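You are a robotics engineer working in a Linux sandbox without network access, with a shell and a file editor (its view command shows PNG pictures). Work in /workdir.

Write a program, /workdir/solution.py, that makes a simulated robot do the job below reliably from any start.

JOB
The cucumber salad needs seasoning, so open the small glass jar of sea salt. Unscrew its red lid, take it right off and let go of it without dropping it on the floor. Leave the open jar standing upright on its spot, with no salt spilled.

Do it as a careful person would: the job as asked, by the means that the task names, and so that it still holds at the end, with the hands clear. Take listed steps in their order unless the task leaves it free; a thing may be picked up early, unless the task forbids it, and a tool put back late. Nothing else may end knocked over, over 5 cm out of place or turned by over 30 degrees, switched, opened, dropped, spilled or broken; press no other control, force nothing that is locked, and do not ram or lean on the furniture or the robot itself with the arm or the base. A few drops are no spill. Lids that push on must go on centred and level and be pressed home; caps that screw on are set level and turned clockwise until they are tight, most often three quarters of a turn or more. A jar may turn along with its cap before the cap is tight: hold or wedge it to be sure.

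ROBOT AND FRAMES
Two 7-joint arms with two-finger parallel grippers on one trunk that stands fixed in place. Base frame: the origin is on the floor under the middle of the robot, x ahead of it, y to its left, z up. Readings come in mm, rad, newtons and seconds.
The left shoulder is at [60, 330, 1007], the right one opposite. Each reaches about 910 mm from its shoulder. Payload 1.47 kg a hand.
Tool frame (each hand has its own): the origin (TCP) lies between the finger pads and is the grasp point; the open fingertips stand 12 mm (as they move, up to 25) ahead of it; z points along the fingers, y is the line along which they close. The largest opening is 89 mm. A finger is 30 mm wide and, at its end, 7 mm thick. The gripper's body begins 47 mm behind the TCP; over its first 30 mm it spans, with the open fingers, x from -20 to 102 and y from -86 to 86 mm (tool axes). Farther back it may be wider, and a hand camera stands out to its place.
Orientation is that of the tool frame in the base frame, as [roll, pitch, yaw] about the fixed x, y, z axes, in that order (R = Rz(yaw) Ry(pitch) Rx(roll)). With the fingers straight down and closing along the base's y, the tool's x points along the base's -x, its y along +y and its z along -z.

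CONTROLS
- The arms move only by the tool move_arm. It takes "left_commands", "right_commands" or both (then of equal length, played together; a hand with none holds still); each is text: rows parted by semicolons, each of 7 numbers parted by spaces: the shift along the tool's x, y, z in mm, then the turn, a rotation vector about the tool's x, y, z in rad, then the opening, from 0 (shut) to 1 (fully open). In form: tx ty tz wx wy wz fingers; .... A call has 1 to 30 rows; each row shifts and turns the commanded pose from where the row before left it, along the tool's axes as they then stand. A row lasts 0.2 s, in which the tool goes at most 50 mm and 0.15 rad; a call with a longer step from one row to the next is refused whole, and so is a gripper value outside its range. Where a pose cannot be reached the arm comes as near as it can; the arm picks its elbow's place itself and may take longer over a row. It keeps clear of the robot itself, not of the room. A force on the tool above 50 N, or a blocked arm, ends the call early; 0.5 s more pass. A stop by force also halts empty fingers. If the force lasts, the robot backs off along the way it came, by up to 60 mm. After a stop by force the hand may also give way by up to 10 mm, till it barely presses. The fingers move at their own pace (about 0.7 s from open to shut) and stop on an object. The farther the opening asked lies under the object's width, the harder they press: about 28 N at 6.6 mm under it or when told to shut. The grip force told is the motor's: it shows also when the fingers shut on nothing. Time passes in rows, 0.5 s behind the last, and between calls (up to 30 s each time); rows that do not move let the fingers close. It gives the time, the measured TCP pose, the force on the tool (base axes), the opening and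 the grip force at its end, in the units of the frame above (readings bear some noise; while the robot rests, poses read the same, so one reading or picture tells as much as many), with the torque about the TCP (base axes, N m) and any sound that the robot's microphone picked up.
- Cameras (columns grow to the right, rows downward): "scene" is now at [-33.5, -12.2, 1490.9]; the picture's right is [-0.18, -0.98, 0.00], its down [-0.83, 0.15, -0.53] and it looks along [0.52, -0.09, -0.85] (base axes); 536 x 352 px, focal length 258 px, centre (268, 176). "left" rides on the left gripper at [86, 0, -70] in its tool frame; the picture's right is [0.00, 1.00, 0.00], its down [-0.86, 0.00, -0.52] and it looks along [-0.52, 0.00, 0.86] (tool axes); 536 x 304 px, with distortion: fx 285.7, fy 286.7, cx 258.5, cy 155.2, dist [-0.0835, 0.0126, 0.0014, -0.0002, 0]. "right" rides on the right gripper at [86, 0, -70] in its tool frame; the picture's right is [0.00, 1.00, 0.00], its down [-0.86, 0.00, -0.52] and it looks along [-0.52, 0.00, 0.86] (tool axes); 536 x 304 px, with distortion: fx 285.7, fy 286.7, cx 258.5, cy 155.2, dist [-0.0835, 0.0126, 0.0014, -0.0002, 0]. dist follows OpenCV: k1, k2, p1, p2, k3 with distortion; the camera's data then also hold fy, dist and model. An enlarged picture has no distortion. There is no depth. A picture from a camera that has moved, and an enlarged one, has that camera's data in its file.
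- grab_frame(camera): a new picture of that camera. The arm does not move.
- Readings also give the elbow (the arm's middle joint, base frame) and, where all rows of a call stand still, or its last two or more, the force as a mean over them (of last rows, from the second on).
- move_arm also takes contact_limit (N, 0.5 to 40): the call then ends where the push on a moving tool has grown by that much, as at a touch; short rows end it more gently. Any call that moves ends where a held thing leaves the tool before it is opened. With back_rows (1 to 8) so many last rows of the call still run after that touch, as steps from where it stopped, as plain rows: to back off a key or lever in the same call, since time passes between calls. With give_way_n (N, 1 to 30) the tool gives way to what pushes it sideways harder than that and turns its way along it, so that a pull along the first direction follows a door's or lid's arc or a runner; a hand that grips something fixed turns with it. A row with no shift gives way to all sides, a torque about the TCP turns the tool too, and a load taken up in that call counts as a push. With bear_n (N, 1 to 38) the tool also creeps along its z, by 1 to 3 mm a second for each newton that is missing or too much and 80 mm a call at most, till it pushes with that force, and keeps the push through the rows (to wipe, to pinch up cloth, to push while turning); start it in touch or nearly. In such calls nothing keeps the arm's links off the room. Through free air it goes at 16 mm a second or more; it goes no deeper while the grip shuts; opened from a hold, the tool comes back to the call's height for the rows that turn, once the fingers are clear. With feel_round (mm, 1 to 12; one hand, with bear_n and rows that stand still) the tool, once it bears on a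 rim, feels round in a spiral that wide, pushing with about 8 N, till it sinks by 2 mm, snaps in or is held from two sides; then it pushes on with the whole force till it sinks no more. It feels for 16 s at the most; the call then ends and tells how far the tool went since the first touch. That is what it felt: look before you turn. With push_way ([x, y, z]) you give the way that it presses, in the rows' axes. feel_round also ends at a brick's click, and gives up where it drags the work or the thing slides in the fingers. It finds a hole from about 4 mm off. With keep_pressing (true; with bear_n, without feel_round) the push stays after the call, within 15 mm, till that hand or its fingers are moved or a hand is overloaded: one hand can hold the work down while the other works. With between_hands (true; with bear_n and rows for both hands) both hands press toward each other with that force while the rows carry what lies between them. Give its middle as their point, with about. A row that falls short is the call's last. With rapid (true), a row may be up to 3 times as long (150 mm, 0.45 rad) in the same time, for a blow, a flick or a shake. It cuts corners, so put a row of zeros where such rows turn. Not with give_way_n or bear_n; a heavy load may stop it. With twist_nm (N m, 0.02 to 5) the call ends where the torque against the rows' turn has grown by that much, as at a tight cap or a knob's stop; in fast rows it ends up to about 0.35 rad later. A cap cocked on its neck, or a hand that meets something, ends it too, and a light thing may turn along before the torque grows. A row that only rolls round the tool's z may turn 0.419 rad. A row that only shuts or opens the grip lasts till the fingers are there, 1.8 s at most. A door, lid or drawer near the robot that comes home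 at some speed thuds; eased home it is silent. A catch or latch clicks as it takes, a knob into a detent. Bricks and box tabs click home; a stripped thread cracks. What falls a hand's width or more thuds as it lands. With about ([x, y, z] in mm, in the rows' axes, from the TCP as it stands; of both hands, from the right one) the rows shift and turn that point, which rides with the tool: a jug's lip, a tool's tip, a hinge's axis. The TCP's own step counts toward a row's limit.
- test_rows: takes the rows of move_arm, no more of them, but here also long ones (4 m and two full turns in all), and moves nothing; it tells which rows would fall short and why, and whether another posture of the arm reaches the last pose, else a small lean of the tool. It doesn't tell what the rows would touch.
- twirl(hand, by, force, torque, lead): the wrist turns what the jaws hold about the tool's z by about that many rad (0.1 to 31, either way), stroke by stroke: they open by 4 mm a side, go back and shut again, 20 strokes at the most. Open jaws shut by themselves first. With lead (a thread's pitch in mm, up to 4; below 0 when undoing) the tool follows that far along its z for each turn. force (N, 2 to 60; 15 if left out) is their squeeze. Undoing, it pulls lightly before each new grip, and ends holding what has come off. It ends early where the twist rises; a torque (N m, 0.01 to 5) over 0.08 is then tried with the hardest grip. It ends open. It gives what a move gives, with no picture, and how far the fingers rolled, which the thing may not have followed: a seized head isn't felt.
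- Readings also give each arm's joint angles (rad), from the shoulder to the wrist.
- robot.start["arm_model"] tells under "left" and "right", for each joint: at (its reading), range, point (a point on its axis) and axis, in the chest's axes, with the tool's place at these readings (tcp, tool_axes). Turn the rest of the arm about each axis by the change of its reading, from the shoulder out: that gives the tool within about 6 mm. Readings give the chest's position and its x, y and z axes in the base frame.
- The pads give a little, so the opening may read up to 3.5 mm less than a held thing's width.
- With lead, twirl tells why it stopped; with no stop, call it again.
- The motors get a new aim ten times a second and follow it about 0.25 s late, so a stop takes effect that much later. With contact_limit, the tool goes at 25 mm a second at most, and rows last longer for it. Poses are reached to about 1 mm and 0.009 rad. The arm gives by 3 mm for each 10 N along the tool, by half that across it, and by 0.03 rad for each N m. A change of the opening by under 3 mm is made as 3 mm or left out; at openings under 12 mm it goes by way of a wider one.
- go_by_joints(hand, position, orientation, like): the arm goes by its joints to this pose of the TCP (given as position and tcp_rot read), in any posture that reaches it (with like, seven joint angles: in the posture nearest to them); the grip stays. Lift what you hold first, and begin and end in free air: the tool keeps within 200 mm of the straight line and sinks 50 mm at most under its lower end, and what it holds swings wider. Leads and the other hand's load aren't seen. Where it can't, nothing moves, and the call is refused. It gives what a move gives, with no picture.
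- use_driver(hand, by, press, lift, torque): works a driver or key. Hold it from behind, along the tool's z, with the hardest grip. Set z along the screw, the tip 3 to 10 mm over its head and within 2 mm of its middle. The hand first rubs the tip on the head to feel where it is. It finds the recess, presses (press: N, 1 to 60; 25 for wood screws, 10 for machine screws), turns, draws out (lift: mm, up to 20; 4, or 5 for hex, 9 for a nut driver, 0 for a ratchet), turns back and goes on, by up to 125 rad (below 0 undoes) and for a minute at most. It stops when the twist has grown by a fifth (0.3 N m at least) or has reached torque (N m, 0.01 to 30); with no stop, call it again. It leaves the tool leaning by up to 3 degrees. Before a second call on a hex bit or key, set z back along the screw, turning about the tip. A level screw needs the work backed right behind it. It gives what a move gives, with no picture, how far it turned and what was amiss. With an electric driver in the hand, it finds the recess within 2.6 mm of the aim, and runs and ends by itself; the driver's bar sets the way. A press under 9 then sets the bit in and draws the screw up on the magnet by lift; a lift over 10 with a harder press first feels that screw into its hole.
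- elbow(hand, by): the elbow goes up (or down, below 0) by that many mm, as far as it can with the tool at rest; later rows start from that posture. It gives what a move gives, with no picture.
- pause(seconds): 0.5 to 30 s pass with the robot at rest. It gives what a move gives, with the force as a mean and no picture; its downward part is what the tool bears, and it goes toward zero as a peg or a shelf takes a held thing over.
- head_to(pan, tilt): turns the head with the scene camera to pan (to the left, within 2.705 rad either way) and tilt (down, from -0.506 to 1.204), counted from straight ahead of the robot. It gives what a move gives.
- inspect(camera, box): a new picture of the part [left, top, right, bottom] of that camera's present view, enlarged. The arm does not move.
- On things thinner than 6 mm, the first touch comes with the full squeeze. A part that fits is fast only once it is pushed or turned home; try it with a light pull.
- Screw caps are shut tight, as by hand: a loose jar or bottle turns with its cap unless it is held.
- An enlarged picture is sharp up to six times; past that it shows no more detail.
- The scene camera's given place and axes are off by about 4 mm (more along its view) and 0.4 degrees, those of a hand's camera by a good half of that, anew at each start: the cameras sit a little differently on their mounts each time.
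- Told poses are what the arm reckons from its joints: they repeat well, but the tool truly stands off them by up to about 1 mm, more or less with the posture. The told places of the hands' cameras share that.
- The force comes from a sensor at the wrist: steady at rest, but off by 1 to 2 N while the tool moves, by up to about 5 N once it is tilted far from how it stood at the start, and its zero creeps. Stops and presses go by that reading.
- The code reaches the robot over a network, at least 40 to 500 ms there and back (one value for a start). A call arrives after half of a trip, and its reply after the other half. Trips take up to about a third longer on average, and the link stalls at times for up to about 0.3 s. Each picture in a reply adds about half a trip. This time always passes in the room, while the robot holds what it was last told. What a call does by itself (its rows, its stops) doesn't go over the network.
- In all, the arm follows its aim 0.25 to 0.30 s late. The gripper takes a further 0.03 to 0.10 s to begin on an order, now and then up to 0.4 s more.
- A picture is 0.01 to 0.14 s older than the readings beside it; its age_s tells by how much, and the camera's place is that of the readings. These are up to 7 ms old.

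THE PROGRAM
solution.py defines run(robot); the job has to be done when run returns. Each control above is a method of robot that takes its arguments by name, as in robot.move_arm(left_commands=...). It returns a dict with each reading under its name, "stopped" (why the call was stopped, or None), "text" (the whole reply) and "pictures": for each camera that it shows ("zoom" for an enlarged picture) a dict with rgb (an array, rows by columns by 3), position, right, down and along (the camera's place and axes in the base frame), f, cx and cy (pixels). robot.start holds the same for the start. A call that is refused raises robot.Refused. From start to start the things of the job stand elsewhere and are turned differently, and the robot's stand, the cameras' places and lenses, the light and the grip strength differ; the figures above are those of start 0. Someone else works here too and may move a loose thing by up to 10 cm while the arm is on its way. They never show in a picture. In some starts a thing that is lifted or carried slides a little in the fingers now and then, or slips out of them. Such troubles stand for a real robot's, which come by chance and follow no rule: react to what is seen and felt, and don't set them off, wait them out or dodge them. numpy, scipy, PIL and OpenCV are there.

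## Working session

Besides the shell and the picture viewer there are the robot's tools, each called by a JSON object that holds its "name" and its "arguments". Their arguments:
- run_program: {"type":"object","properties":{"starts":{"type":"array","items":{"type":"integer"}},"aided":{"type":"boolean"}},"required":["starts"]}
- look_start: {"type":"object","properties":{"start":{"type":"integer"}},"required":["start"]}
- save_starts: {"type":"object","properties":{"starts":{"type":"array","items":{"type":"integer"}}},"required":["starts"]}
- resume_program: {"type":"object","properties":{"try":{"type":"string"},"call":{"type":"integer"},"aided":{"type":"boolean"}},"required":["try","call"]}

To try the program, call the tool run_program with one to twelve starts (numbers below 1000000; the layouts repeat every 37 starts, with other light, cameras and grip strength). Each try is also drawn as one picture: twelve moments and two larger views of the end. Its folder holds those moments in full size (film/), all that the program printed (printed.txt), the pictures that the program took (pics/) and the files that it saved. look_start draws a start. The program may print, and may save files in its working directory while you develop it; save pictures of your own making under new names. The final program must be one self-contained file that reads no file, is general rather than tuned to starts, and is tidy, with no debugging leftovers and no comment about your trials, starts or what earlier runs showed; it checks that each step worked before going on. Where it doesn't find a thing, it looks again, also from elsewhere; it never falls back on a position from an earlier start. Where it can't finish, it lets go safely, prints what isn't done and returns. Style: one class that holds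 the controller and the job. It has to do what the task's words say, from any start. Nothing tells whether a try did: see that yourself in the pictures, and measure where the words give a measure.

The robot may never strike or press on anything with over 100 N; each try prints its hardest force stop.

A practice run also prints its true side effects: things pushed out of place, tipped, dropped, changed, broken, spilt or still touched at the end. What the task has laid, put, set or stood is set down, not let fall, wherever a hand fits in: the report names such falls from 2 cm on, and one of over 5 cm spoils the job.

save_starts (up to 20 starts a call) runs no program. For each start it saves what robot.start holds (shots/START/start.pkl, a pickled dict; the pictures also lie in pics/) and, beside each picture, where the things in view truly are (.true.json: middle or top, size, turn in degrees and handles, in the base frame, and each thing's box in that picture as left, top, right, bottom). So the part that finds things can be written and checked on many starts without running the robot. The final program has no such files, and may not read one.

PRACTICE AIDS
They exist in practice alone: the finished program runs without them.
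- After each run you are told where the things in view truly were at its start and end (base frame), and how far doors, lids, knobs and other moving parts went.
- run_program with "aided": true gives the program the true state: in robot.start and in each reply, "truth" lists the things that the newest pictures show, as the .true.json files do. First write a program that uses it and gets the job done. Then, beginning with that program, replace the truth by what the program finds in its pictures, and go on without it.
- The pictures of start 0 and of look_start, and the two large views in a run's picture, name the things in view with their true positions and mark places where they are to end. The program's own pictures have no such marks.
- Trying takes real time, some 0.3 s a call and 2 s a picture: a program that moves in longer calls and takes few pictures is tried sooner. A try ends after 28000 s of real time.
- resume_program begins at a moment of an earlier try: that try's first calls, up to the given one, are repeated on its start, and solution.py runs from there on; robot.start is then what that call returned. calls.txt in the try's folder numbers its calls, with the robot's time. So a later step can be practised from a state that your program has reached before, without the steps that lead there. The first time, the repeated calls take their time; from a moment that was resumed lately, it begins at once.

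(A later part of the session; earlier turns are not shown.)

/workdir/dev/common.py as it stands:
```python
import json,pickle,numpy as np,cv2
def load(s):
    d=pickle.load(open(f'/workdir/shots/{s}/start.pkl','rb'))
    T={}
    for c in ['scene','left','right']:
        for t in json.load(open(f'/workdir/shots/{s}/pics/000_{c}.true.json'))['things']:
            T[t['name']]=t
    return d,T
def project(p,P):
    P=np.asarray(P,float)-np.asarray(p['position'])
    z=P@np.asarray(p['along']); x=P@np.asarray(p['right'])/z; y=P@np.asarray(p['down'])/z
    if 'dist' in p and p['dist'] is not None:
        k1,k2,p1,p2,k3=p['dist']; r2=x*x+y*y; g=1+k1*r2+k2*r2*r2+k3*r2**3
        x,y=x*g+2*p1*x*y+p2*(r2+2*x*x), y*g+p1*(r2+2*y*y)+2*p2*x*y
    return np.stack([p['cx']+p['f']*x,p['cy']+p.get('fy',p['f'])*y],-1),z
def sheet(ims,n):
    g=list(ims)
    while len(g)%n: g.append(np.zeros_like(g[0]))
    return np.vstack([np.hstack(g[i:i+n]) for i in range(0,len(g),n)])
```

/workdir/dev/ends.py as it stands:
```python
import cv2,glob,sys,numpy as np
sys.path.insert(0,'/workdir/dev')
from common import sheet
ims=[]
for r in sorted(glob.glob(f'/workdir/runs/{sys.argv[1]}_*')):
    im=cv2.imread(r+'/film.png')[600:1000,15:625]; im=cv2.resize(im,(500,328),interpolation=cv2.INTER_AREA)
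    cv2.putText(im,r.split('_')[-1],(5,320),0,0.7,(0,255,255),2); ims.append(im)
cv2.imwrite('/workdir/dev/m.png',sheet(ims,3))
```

View /workdir/dev/m.png

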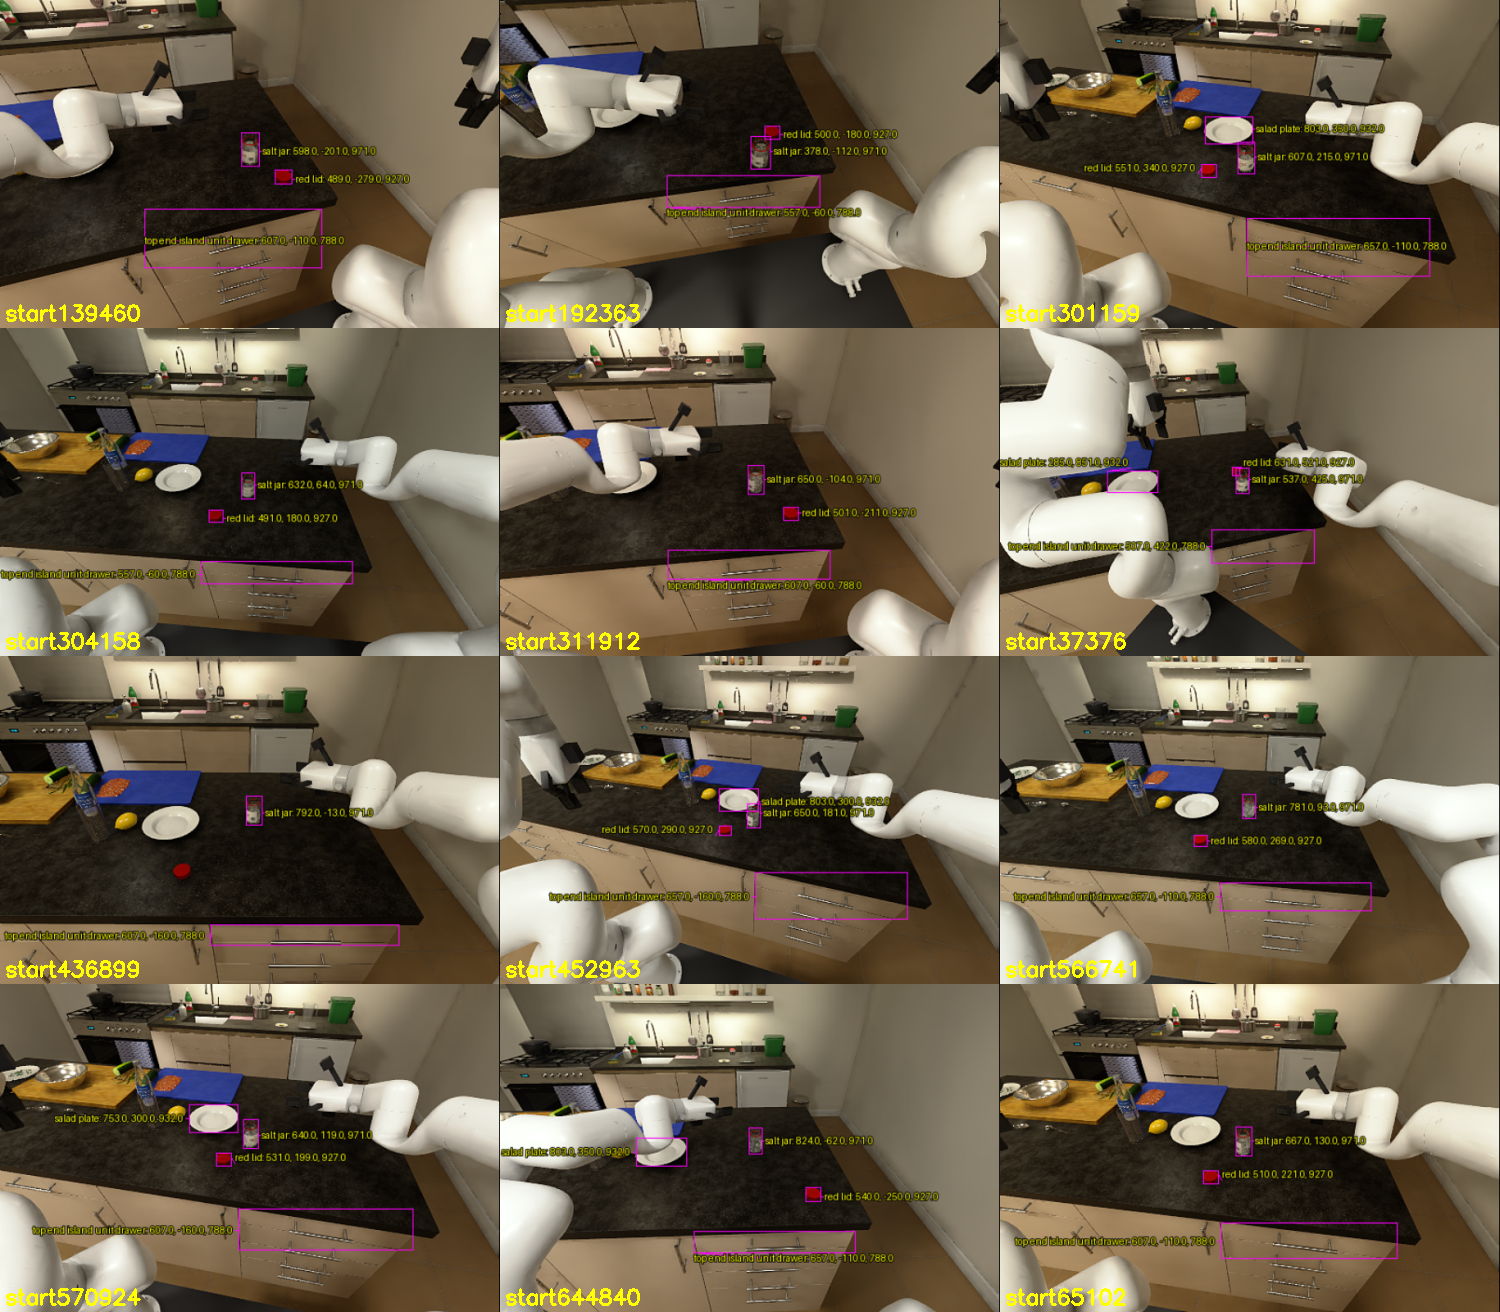

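View /workdir/runs/012_start436899/film.png

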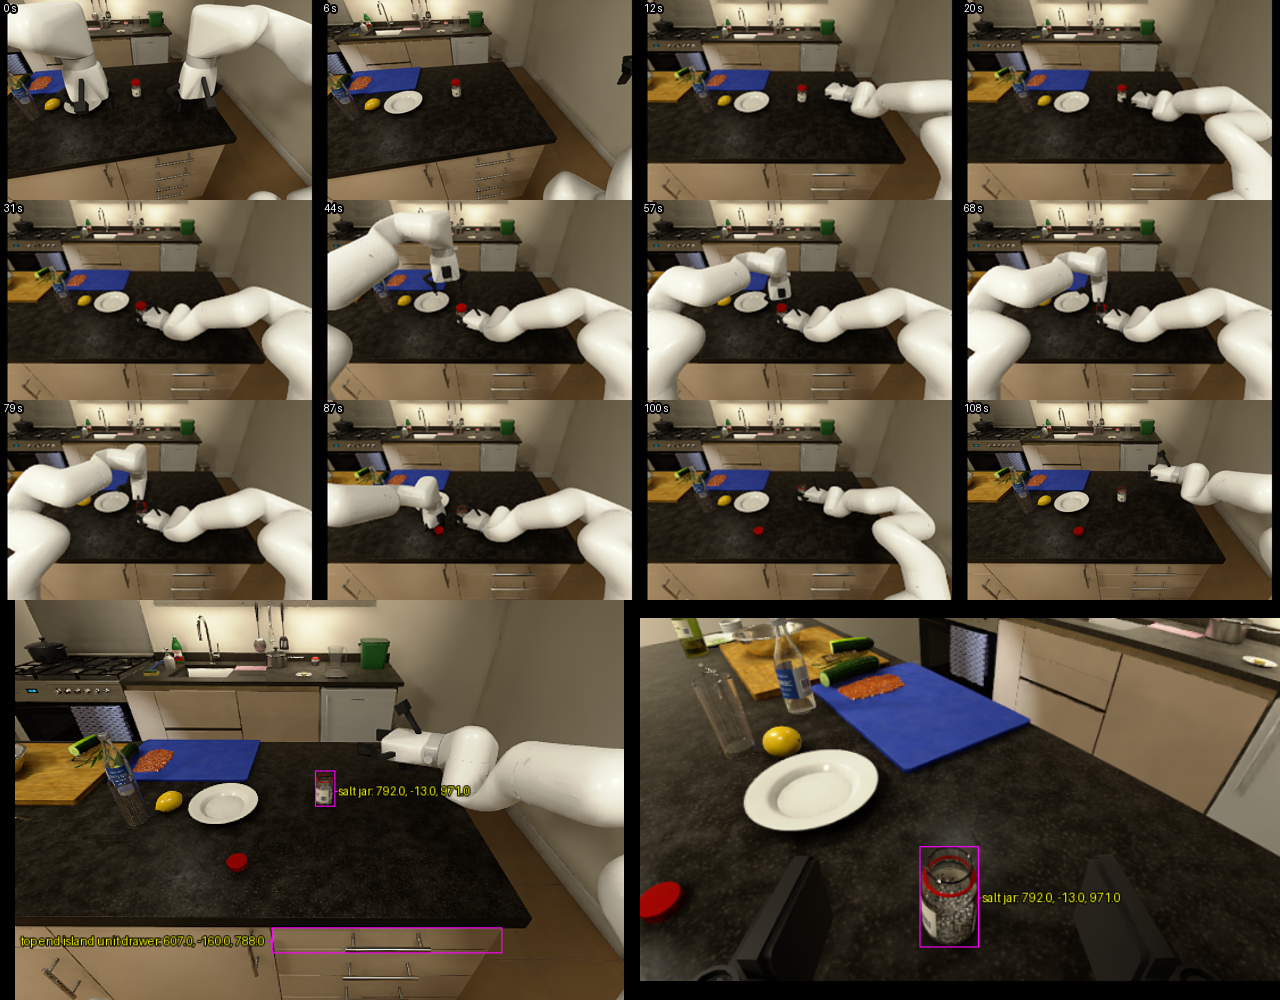

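{"name": "run_program", "arguments": {"starts": [463833,661454,125845,698052,304521,18106,264972,497075,341086,222983,474399,195716]}}

```text
start 463833: the program ran to its end; ended at 92 s after 59 calls; force stops 0; side effects: none; picture: runs/013_start463833/film.png
truly, at the start (base frame, mm): salt jar middle [583.0, -281.0, 971.0], turned 53.0 degrees; red lid middle [583.0, -281.0, 1019.0], turned 53.0 degrees; top end island unit drawer middle [607.0, -160.0, 788.0], slid to 0.0 (shut 0.0, open 475.0)
truly, at the end (base frame, mm): salt jar middle [582.0, -281.0, 971.0], turned 53.0 degrees; red lid middle [450.0, -329.0, 927.0], turned -62.0 degrees; top end island unit drawer middle [607.0, -160.0, 788.0], slid to 0.0 (shut 0.0, open 475.0)
truly, parts that move: top end island unit drawer slides from 0 (shut) to 475 (open) mm: 0 at the start, 0 to 0 on the way, 0 at the end; second end island unit drawer slides from 0 (shut) to 475 (open) mm: 0 at the start, 0 to 0 on the way, 0 at the end
The jar stands open on its spot and its lid lies on the worktop.

start 661454: the program ran to its end; ended at 92 s after 58 calls; force stops 0; side effects: none; picture: runs/013_start661454/film.png
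truly, at the start (base frame, mm): salt jar middle [472.0, -12.0, 971.0], turned -162.0 degrees; red lid middle [472.0, -12.0, 1019.0], turned -162.0 degrees
truly, at the end (base frame, mm): salt jar middle [471.0, -13.0, 971.0], turned -162.0 degrees; red lid middle [520.0, -141.0, 927.0], turned 83.0 degrees; salad plate middle [753.0, 300.0, 932.0], turned -90.0 degrees
truly, parts that move: top end island unit drawer slides from 0 (shut) to 475 (open) mm: 0 at the start, 0 to 0 on the way, 0 at the end; second end island unit drawer slides from 0 (shut) to 475 (open) mm: 0 at the start, 0 to 0 on the way, 0 at the end
The jar stands open on its spot and its lid lies on the worktop.

start 125845: the program ran to its end; ended at 90 s after 57 calls; force stops 0; side effects: none; picture: runs/013_start125845/film.png
truly, at the start (base frame, mm): salt jar middle [479.0, -87.0, 971.0], turned 30.0 degrees; red lid middle [479.0, -87.0, 1019.0], turned 30.0 degrees
truly, at the end (base frame, mm): salt jar middle [479.0, -87.0, 971.0], turned 30.0 degrees; red lid middle [600.0, -140.0, 927.0], turned -85.0 degrees; top end island unit drawer middle [607.0, -110.0, 788.0], slid to 0.0 (shut 0.0, open 475.0)
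truly, parts that move: top end island unit drawer slides from 0 (shut) to 475 (open) mm: 0 at the start, 0 to 0 on the way, 0 at the end; second end island unit drawer slides from 0 (shut) to 475 (open) mm: 0 at the start, 0 to 0 on the way, 0 at the end
The jar stands open on its spot and its lid lies on the worktop.

start 698052: the program ran to its end; ended at 94 s after 59 calls; force stops 0; side effects: none; picture: runs/013_start698052/film.png
truly, at the start (base frame, mm): salt jar middle [450.0, -169.0, 971.0], turned 46.0 degrees; red lid middle [450.0, -169.0, 1019.0], turned 46.0 degrees
truly, at the end (base frame, mm): salt jar middle [452.0, -169.0, 971.0], turned 47.0 degrees; red lid middle [589.0, -190.0, 927.0], turned -69.0 degrees; top end island unit drawer middle [607.0, -60.0, 788.0], slid to 0.0 (shut 0.0, open 475.0)
truly, parts that move: top end island unit drawer slides from 0 (shut) to 475 (open) mm: 0 at the start, 0 to 0 on the way, 0 at the end; second end island unit drawer slides from 0 (shut) to 475 (open) mm: 0 at the start, 0 to 0 on the way, 0 at the end
The jar stands open on its spot and its lid lies on the worktop.

start 304521: the program ran to its end; ended at 91 s after 58 calls; force stops 0; side effects: none; picture: runs/013_start304521/film.png
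truly, at the start (base frame, mm): salt jar middle [484.0, 46.0, 971.0], turned 77.0 degrees; red lid middle [484.0, 46.0, 1019.0], turned 77.0 degrees
truly, at the end (base frame, mm): salt jar middle [484.0, 46.0, 971.0], turned 76.0 degrees; red lid middle [610.0, 90.0, 927.0], turned -39.0 degrees; top end island unit drawer middle [557.0, -110.0, 788.0], slid to 0.0 (shut 0.0, open 475.0); tall glass middle [630.0, 585.0, 995.0], turned -90.0 degrees
truly, parts that move: top end island unit drawer slides from 0 (shut) to 475 (open) mm: 0 at the start, 0 to 0 on the way, 0 at the end; second end island unit drawer slides from 0 (shut) to 475 (open) mm: 0 at the start, 0 to 0 on the way, 0 at the end
The jar stands open on its spot and its lid lies on the worktop.

start 18106: the program ran to its end; ended at 88 s after 58 calls; force stops 0; side effects: none; picture: runs/013_start18106/film.png
truly, at the start (base frame, mm): salt jar middle [493.0, -266.0, 971.0], turned -124.0 degrees; red lid middle [493.0, -266.0, 1019.0], turned -124.0 degrees
truly, at the end (base frame, mm): salt jar middle [491.0, -266.0, 971.0], turned -125.0 degrees; red lid middle [630.0, -290.0, 927.0], turned 119.0 degrees; top end island unit drawer middle [557.0, -160.0, 788.0], slid to 0.0 (shut 0.0, open 475.0)
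truly, parts that move: top end island unit drawer slides from 0 (shut) to 475 (open) mm: 0 at the start, 0 to 0 on the way, 0 at the end; second end island unit drawer slides from 0 (shut) to 475 (open) mm: 0 at the start, 0 to 0 on the way, 0 at the end
The jar stands open on its spot and its lid lies on the worktop.

start 264972: the program ran to its end; ended at 88 s after 59 calls; force stops 0; side effects: none; picture: runs/013_start264972/film.png
truly, at the start (base frame, mm): salt jar middle [429.0, -203.0, 971.0], turned 97.0 degrees; red lid middle [429.0, -203.0, 1019.0], turned 97.0 degrees
truly, at the end (base frame, mm): salt jar middle [429.0, -203.0, 971.0], turned 98.0 degrees; red lid middle [560.0, -239.0, 927.0], turned -16.0 degrees; top end island unit drawer middle [557.0, -110.0, 788.0], slid to 0.0 (shut 0.0, open 475.0)
truly, parts that move: top end island unit drawer slides from 0 (shut) to 475 (open) mm: 0 at the start, 0 to 0 on the way, 0 at the end; second end island unit drawer slides from 0 (shut) to 475 (open) mm: 0 at the start, 0 to 0 on the way, 0 at the end
The jar stands open on its spot and its lid lies on the worktop.

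start 497075: the program ran to its end; ended at 103 s after 57 calls; force stops 0; side effects: none; picture: runs/013_start497075/film.png
truly, at the start (base frame, mm): salt jar middle [570.0, 38.0, 971.0], turned 149.0 degrees; red lid middle [570.0, 38.0, 1019.0], turned 149.0 degrees; top end island unit drawer middle [557.0, -110.0, 788.0], slid to 0.0 (shut 0.0, open 475.0)
truly, at the end (base frame, mm): salt jar middle [569.0, 38.0, 971.0], turned 150.0 degrees; red lid middle [550.0, 179.0, 927.0], turned 34.0 degrees; top end island unit drawer middle [557.0, -110.0, 788.0], slid to 0.0 (shut 0.0, open 475.0); tall glass middle [630.0, 585.0, 995.0], turned -90.0 degrees
truly, parts that move: top end island unit drawer slides from 0 (shut) to 475 (open) mm: 0 at the start, 0 to 0 on the way, 0 at the end; second end island unit drawer slides from 0 (shut) to 475 (open) mm: 0 at the start, 0 to 0 on the way, 0 at the end
The jar stands open on its spot and its lid lies on the worktop.

start 341086: the program ran to its end; ended at 89 s after 58 calls; force stops 0; side effects: none; picture: runs/013_start341086/film.png
truly, at the start (base frame, mm): salt jar middle [524.0, -5.0, 971.0], turned 63.0 degrees; red lid middle [524.0, -5.0, 1019.0], turned 63.0 degrees
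truly, at the end (base frame, mm): salt jar middle [524.0, -5.0, 971.0], turned 63.0 degrees; red lid middle [589.0, 120.0, 927.0], turned -53.0 degrees; top end island unit drawer middle [607.0, -160.0, 788.0], slid to 0.0 (shut 0.0, open 475.0)
truly, parts that move: top end island unit drawer slides from 0 (shut) to 475 (open) mm: 0 at the start, 0 to 0 on the way, 0 at the end; second end island unit drawer slides from 0 (shut) to 475 (open) mm: 0 at the start, 0 to 0 on the way, 0 at the end
The jar stands open on its spot and its lid lies on the worktop.

start 222983: the program ran to its end; ended at 101 s after 57 calls; force stops 0; side effects: none; picture: runs/013_start222983/film.png
truly, at the start (base frame, mm): salt jar middle [500.0, -248.0, 971.0], turned 48.0 degrees; red lid middle [500.0, -248.0, 1019.0], turned 48.0 degrees
truly, at the end (base frame, mm): salt jar middle [499.0, -248.0, 971.0], turned 48.0 degrees; red lid middle [641.0, -289.0, 927.0], turned -67.0 degrees; top end island unit drawer middle [607.0, -160.0, 788.0], slid to 0.0 (shut 0.0, open 475.0)
truly, parts that move: top end island unit drawer slides from 0 (shut) to 475 (open) mm: 0 at the start, 0 to 0 on the way, 0 at the end; second end island unit drawer slides from 0 (shut) to 475 (open) mm: 0 at the start, 0 to 0 on the way, 0 at the end
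The jar stands open on its spot and its lid lies on the worktop.

start 474399: the program ran to its end; ended at 97 s after 62 calls; force stops 0; side effects: none; picture: runs/013_start474399/film.png
truly, at the start (base frame, mm): salt jar middle [406.0, -13.0, 971.0], turned -174.0 degrees; red lid middle [406.0, -13.0, 1019.0], turned -174.0 degrees
truly, at the end (base frame, mm): salt jar middle [406.0, -13.0, 971.0], turned -174.0 degrees; red lid middle [520.0, -88.0, 927.0], turned 103.0 degrees
truly, parts that move: top end island unit drawer slides from 0 (shut) to 475 (open) mm: 0 at the start, 0 to 0 on the way, 0 at the end; second end island unit drawer slides from 0 (shut) to 475 (open) mm: 0 at the start, 0 to 0 on the way, 0 at the end
The jar stands open on its spot and its lid lies on the worktop.

start 195716: the program ran to its end; ended at 85 s after 57 calls; force stops 0; side effects: none; picture: runs/013_start195716/film.png
truly, at the start (base frame, mm): salt jar middle [511.0, -142.0, 971.0], turned 85.0 degrees; red lid middle [511.0, -142.0, 1019.0], turned 85.0 degrees
truly, at the end (base frame, mm): salt jar middle [511.0, -142.0, 971.0], turned 85.0 degrees; red lid middle [630.0, -209.0, 927.0], turned -30.0 degrees; top end island unit drawer middle [607.0, -160.0, 788.0], slid to 0.0 (shut 0.0, open 475.0)
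truly, parts that move: top end island unit drawer slides from 0 (shut) to 475 (open) mm: 0 at the start, 0 to 0 on the way, 0 at the end; second end island unit drawer slides from 0 (shut) to 475 (open) mm: 0 at the start, 0 to 0 on the way, 0 at the end
The jar stands open on its spot and its lid lies on the worktop.
```

{"name": "run_program", "arguments": {"starts": [89453,170484,541558,155834,162569,4395,8688,256182,263472,203311,204089,352978]}}

```text
start 89453: the program ran to its end; ended at 86 s after 58 calls; force stops 0; side effects: none; picture: runs/014_start89453/film.png
truly, at the start (base frame, mm): salt jar middle [446.0, 198.0, 971.0], turned 100.0 degrees; red lid middle [446.0, 198.0, 1019.0], turned 100.0 degrees; top end island unit drawer middle [557.0, -110.0, 788.0], slid to 0.0 (shut 0.0, open 475.0)
truly, at the end (base frame, mm): salt jar middle [448.0, 198.0, 971.0], turned 99.0 degrees; red lid middle [481.0, 329.0, 927.0], turned -16.0 degrees; top end island unit drawer middle [557.0, -110.0, 788.0], slid to 0.0 (shut 0.0, open 475.0); tall glass middle [630.0, 585.0, 995.0], turned -90.0 degrees
truly, parts that move: top end island unit drawer slides from 0 (shut) to 475 (open) mm: 0 at the start, 0 to 0 on the way, 0 at the end; second end island unit drawer slides from 0 (shut) to 475 (open) mm: 0 at the start, 0 to 0 on the way, 0 at the end
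The jar stands open on its spot and its lid lies on the worktop.

start 170484: the program ran to its end; ended at 112 s after 62 calls; force stops 0; side effects: none; picture: runs/014_start170484/film.png
truly, at the start (base frame, mm): salt jar middle [358.0, -54.0, 971.0], turned -176.0 degrees; red lid middle [358.0, -54.0, 1019.0], turned -176.0 degrees
truly, at the end (base frame, mm): salt jar middle [358.0, -54.0, 971.0], turned -176.0 degrees; red lid middle [460.0, -150.0, 927.0], turned 61.0 degrees
truly, parts that move: top end island unit drawer slides from 0 (shut) to 475 (open) mm: 0 at the start, 0 to 0 on the way, 0 at the end; second end island unit drawer slides from 0 (shut) to 475 (open) mm: 0 at the start, 0 to 0 on the way, 0 at the end
The jar stands open on its spot and its lid lies on the worktop.

start 541558: the program ran to its end; ended at 97 s after 59 calls; force stops 0; side effects: none; picture: runs/014_start541558/film.png
truly, at the start (base frame, mm): salt jar middle [458.0, 55.0, 971.0], turned 98.0 degrees; red lid middle [458.0, 55.0, 1019.0], turned 98.0 degrees
truly, at the end (base frame, mm): salt jar middle [457.0, 55.0, 971.0], turned 99.0 degrees; red lid middle [540.0, 159.0, 927.0], turned -15.0 degrees; top end island unit drawer middle [607.0, -60.0, 788.0], slid to 0.0 (shut 0.0, open 475.0)
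truly, parts that move: top end island unit drawer slides from 0 (shut) to 475 (open) mm: 0 at the start, 0 to 0 on the way, 0 at the end; second end island unit drawer slides from 0 (shut) to 475 (open) mm: 0 at the start, 0 to 0 on the way, 0 at the end
The jar stands open on its spot and its lid lies on the worktop.

start 155834: the program ran to its end; ended at 94 s after 57 calls; force stops 0; side effects: none; picture: runs/014_start155834/film.png
truly, at the start (base frame, mm): salt jar middle [505.0, -99.0, 971.0], turned 151.0 degrees; red lid middle [505.0, -99.0, 1019.0], turned 151.0 degrees
truly, at the end (base frame, mm): salt jar middle [504.0, -99.0, 971.0], turned 150.0 degrees; red lid middle [580.0, -220.0, 927.0], turned 36.0 degrees; top end island unit drawer middle [557.0, -110.0, 788.0], slid to 0.0 (shut 0.0, open 475.0); salad plate middle [703.0, 350.0, 932.0], turned -90.0 degrees
truly, parts that move: top end island unit drawer slides from 0 (shut) to 475 (open) mm: 0 at the start, 0 to 0 on the way, 0 at the end; second end island unit drawer slides from 0 (shut) to 475 (open) mm: 0 at the start, 0 to 0 on the way, 0 at the end
The jar stands open on its spot and its lid lies on the worktop.

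start 162569: the program ran to its end; ended at 98 s after 57 calls; force stops 0; side effects: none; picture: runs/014_start162569/film.png
truly, at the start (base frame, mm): salt jar middle [546.0, -191.0, 971.0], turned 136.0 degrees; red lid middle [546.0, -191.0, 1019.0], turned 136.0 degrees; top end island unit drawer middle [557.0, -160.0, 788.0], slid to 0.0 (shut 0.0, open 475.0)
truly, at the end (base frame, mm): salt jar middle [545.0, -191.0, 971.0], turned 136.0 degrees; red lid middle [610.0, -311.0, 927.0], turned 21.0 degrees; top end island unit drawer middle [557.0, -160.0, 788.0], slid to 0.0 (shut 0.0, open 475.0)
truly, parts that move: top end island unit drawer slides from 0 (shut) to 475 (open) mm: 0 at the start, 0 to 0 on the way, 0 at the end; second end island unit drawer slides from 0 (shut) to 475 (open) mm: 0 at the start, 0 to 0 on the way, 0 at the end
The jar stands open on its spot and its lid lies on the worktop.

start 4395: the program ran to its end; ended at 95 s after 58 calls; force stops 0; side effects: none; picture: runs/014_start4395/film.png
truly, at the start (base frame, mm): salt jar middle [623.0, -218.0, 971.0], turned 79.0 degrees; red lid middle [623.0, -218.0, 1019.0], turned 79.0 degrees
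truly, at the end (base frame, mm): salt jar middle [623.0, -218.0, 971.0], turned 79.0 degrees; red lid middle [491.0, -280.0, 927.0], turned -37.0 degrees; top end island unit drawer middle [607.0, -110.0, 788.0], slid to 0.0 (shut 0.0, open 475.0)
truly, parts that move: top end island unit drawer slides from 0 (shut) to 475 (open) mm: 0 at the start, 0 to 0 on the way, 0 at the end; second end island unit drawer slides from 0 (shut) to 475 (open) mm: 0 at the start, 0 to 0 on the way, 0 at the end
The jar stands open on its spot and its lid lies on the worktop.

start 8688: the program ran to its end; ended at 87 s after 59 calls; force stops 0; side effects: none; picture: runs/014_start8688/film.png
truly, at the start (base frame, mm): salt jar middle [492.0, 74.0, 971.0], turned 146.0 degrees; red lid middle [492.0, 74.0, 1019.0], turned 146.0 degrees; top end island unit drawer middle [607.0, -110.0, 788.0], slid to 0.0 (shut 0.0, open 475.0)
truly, at the end (base frame, mm): salt jar middle [490.0, 74.0, 971.0], turned 147.0 degrees; red lid middle [630.0, 111.0, 927.0], turned 32.0 degrees; top end island unit drawer middle [607.0, -110.0, 788.0], slid to 0.0 (shut 0.0, open 475.0)
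truly, parts that move: top end island unit drawer slides from 0 (shut) to 475 (open) mm: 0 at the start, 0 to 0 on the way, 0 at the end; second end island unit drawer slides from 0 (shut) to 475 (open) mm: 0 at the start, 0 to 0 on the way, 0 at the end
The jar stands open on its spot and its lid lies on the worktop.

start 256182: the program ran to its end; ended at 105 s after 58 calls; force stops 0; side effects: none; picture: runs/014_start256182/film.png
truly, at the start (base frame, mm): salt jar middle [501.0, 138.0, 971.0], turned 114.0 degrees; red lid middle [501.0, 138.0, 1019.0], turned 114.0 degrees
truly, at the end (base frame, mm): salt jar middle [499.0, 138.0, 971.0], turned 115.0 degrees; red lid middle [500.0, 279.0, 927.0], turned -1.0 degrees; top end island unit drawer middle [607.0, -60.0, 788.0], slid to 0.0 (shut 0.0, open 475.0)
truly, parts that move: top end island unit drawer slides from 0 (shut) to 475 (open) mm: 0 at the start, 0 to 0 on the way, 0 at the end; second end island unit drawer slides from 0 (shut) to 475 (open) mm: 0 at the start, 0 to 0 on the way, 0 at the end
The jar stands open on its spot and its lid lies on the worktop.

start 263472: the program ran to its end; ended at 104 s after 57 calls; force stops 0; side effects: none; picture: runs/014_start263472/film.png
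truly, at the start (base frame, mm): salt jar middle [573.0, -74.0, 971.0], turned 118.0 degrees; red lid middle [573.0, -74.0, 1019.0], turned 118.0 degrees
truly, at the end (base frame, mm): salt jar middle [573.0, -74.0, 971.0], turned 118.0 degrees; red lid middle [630.0, -200.0, 927.0], turned 3.0 degrees; salad plate middle [753.0, 300.0, 932.0], turned -90.0 degrees
truly, parts that move: top end island unit drawer slides from 0 (shut) to 475 (open) mm: 0 at the start, 0 to 0 on the way, 0 at the end; second end island unit drawer slides from 0 (shut) to 475 (open) mm: 0 at the start, 0 to 0 on the way, 0 at the end
The jar stands open on its spot and its lid lies on the worktop.

start 203311: the program ran to its end; ended at 98 s after 57 calls; force stops 0; side effects: none; picture: runs/014_start203311/film.png
truly, at the start (base frame, mm): salt jar middle [592.0, -219.0, 971.0], turned -21.0 degrees; red lid middle [592.0, -219.0, 1019.0], turned -21.0 degrees
truly, at the end (base frame, mm): salt jar middle [594.0, -219.0, 971.0], turned -20.0 degrees; red lid middle [490.0, -320.0, 927.0], turned -135.0 degrees; top end island unit drawer middle [657.0, -110.0, 788.0], slid to 0.0 (shut 0.0, open 475.0)
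truly, parts that move: top end island unit drawer slides from 0 (shut) to 475 (open) mm: 0 at the start, 0 to 0 on the way, 0 at the end; second end island unit drawer slides from 0 (shut) to 475 (open) mm: 0 at the start, 0 to 0 on the way, 0 at the end
The jar stands open on its spot and its lid lies on the worktop.

start 204089: the program ran to its end; ended at 90 s after 57 calls; force stops 0; side effects: none; picture: runs/014_start204089/film.png
truly, at the start (base frame, mm): salt jar middle [384.0, -139.0, 971.0], turned -70.0 degrees; red lid middle [384.0, -139.0, 1019.0], turned -70.0 degrees; top end island unit drawer middle [557.0, -60.0, 788.0], slid to 0.0 (shut 0.0, open 475.0)
truly, at the end (base frame, mm): salt jar middle [384.0, -139.0, 971.0], turned -70.0 degrees; red lid middle [501.0, -210.0, 927.0], turned 168.0 degrees; top end island unit drawer middle [557.0, -60.0, 788.0], slid to 0.0 (shut 0.0, open 475.0)
truly, parts that move: top end island unit drawer slides from 0 (shut) to 475 (open) mm: 0 at the start, 0 to 0 on the way, 0 at the end; second end island unit drawer slides from 0 (shut) to 475 (open) mm: 0 at the start, 0 to 0 on the way, 0 at the end
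The jar stands open on its spot and its lid lies on the worktop.

start 352978: the program ran to its end; ended at 98 s after 58 calls; force stops 0; side effects: none; picture: runs/014_start352978/film.png
truly, at the start (base frame, mm): salt jar middle [445.0, 162.0, 971.0], turned 68.0 degrees; red lid middle [445.0, 162.0, 1019.0], turned 68.0 degrees; top end island unit drawer middle [557.0, -110.0, 788.0], slid to 0.0 (shut 0.0, open 475.0)
truly, at the end (base frame, mm): salt jar middle [443.0, 162.0, 971.0], turned 70.0 degrees; red lid middle [480.0, 289.0, 927.0], turned -46.0 degrees; top end island unit drawer middle [557.0, -110.0, 788.0], slid to 0.0 (shut 0.0, open 475.0); tall glass middle [630.0, 585.0, 995.0], turned -90.0 degrees
truly, parts that move: top end island unit drawer slides from 0 (shut) to 475 (open) mm: 0 at the start, 0 to 0 on the way, 0 at the end; second end island unit drawer slides from 0 (shut) to 475 (open) mm: 0 at the start, 0 to 0 on the way, 0 at the end
The jar stands open on its spot and its lid lies on the worktop.
```

```bash
cd /workdir && python dev/ends.py 013 && cp dev/m.png dev/m13.png && python dev/ends.py 014 && cp dev/m.png dev/m14.png; cat runs/013_start474399/calls.txt | cut -c1-150 | sed -n 20,62p
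```

```text
20 26.3 s move_arm
21 26.5 s grab_frame
22 33.3 s go_by_joints
23 34.8 s move_arm
24 35.0 s grab_frame
25 35.3 s grab_frame
26 37.7 s move_arm
27 39.7 s move_arm
28 42.0 s move_arm
29 42.9 s move_arm
30 44.1 s move_arm
31 46.4 s move_arm
32 48.1 s move_arm
33 50.4 s move_arm
34 51.4 s move_arm
35 53.7 s move_arm
36 55.3 s move_arm
37 57.6 s move_arm
38 58.7 s move_arm
39 61.0 s move_arm
40 62.6 s move_arm
41 64.9 s move_arm
42 66.0 s move_arm
43 68.3 s move_arm
44 70.1 s move_arm
45 72.3 s move_arm
46 75.5 s move_arm
47 76.3 s move_arm
48 78.4 s move_arm
49 80.3 s move_arm
50 83.4 s move_arm
51 84.5 s move_arm
52 86.2 s move_arm
53 86.3 s grab_frame
54 86.6 s inspect
55 88.1 s move_arm
56 90.4 s go_by_joints
57 91.5 s move_arm
58 92.8 s move_arm
59 94.5 s move_arm
60 96.6 s move_arm
61 96.7 s grab_frame
62 97.0 s inspect
```

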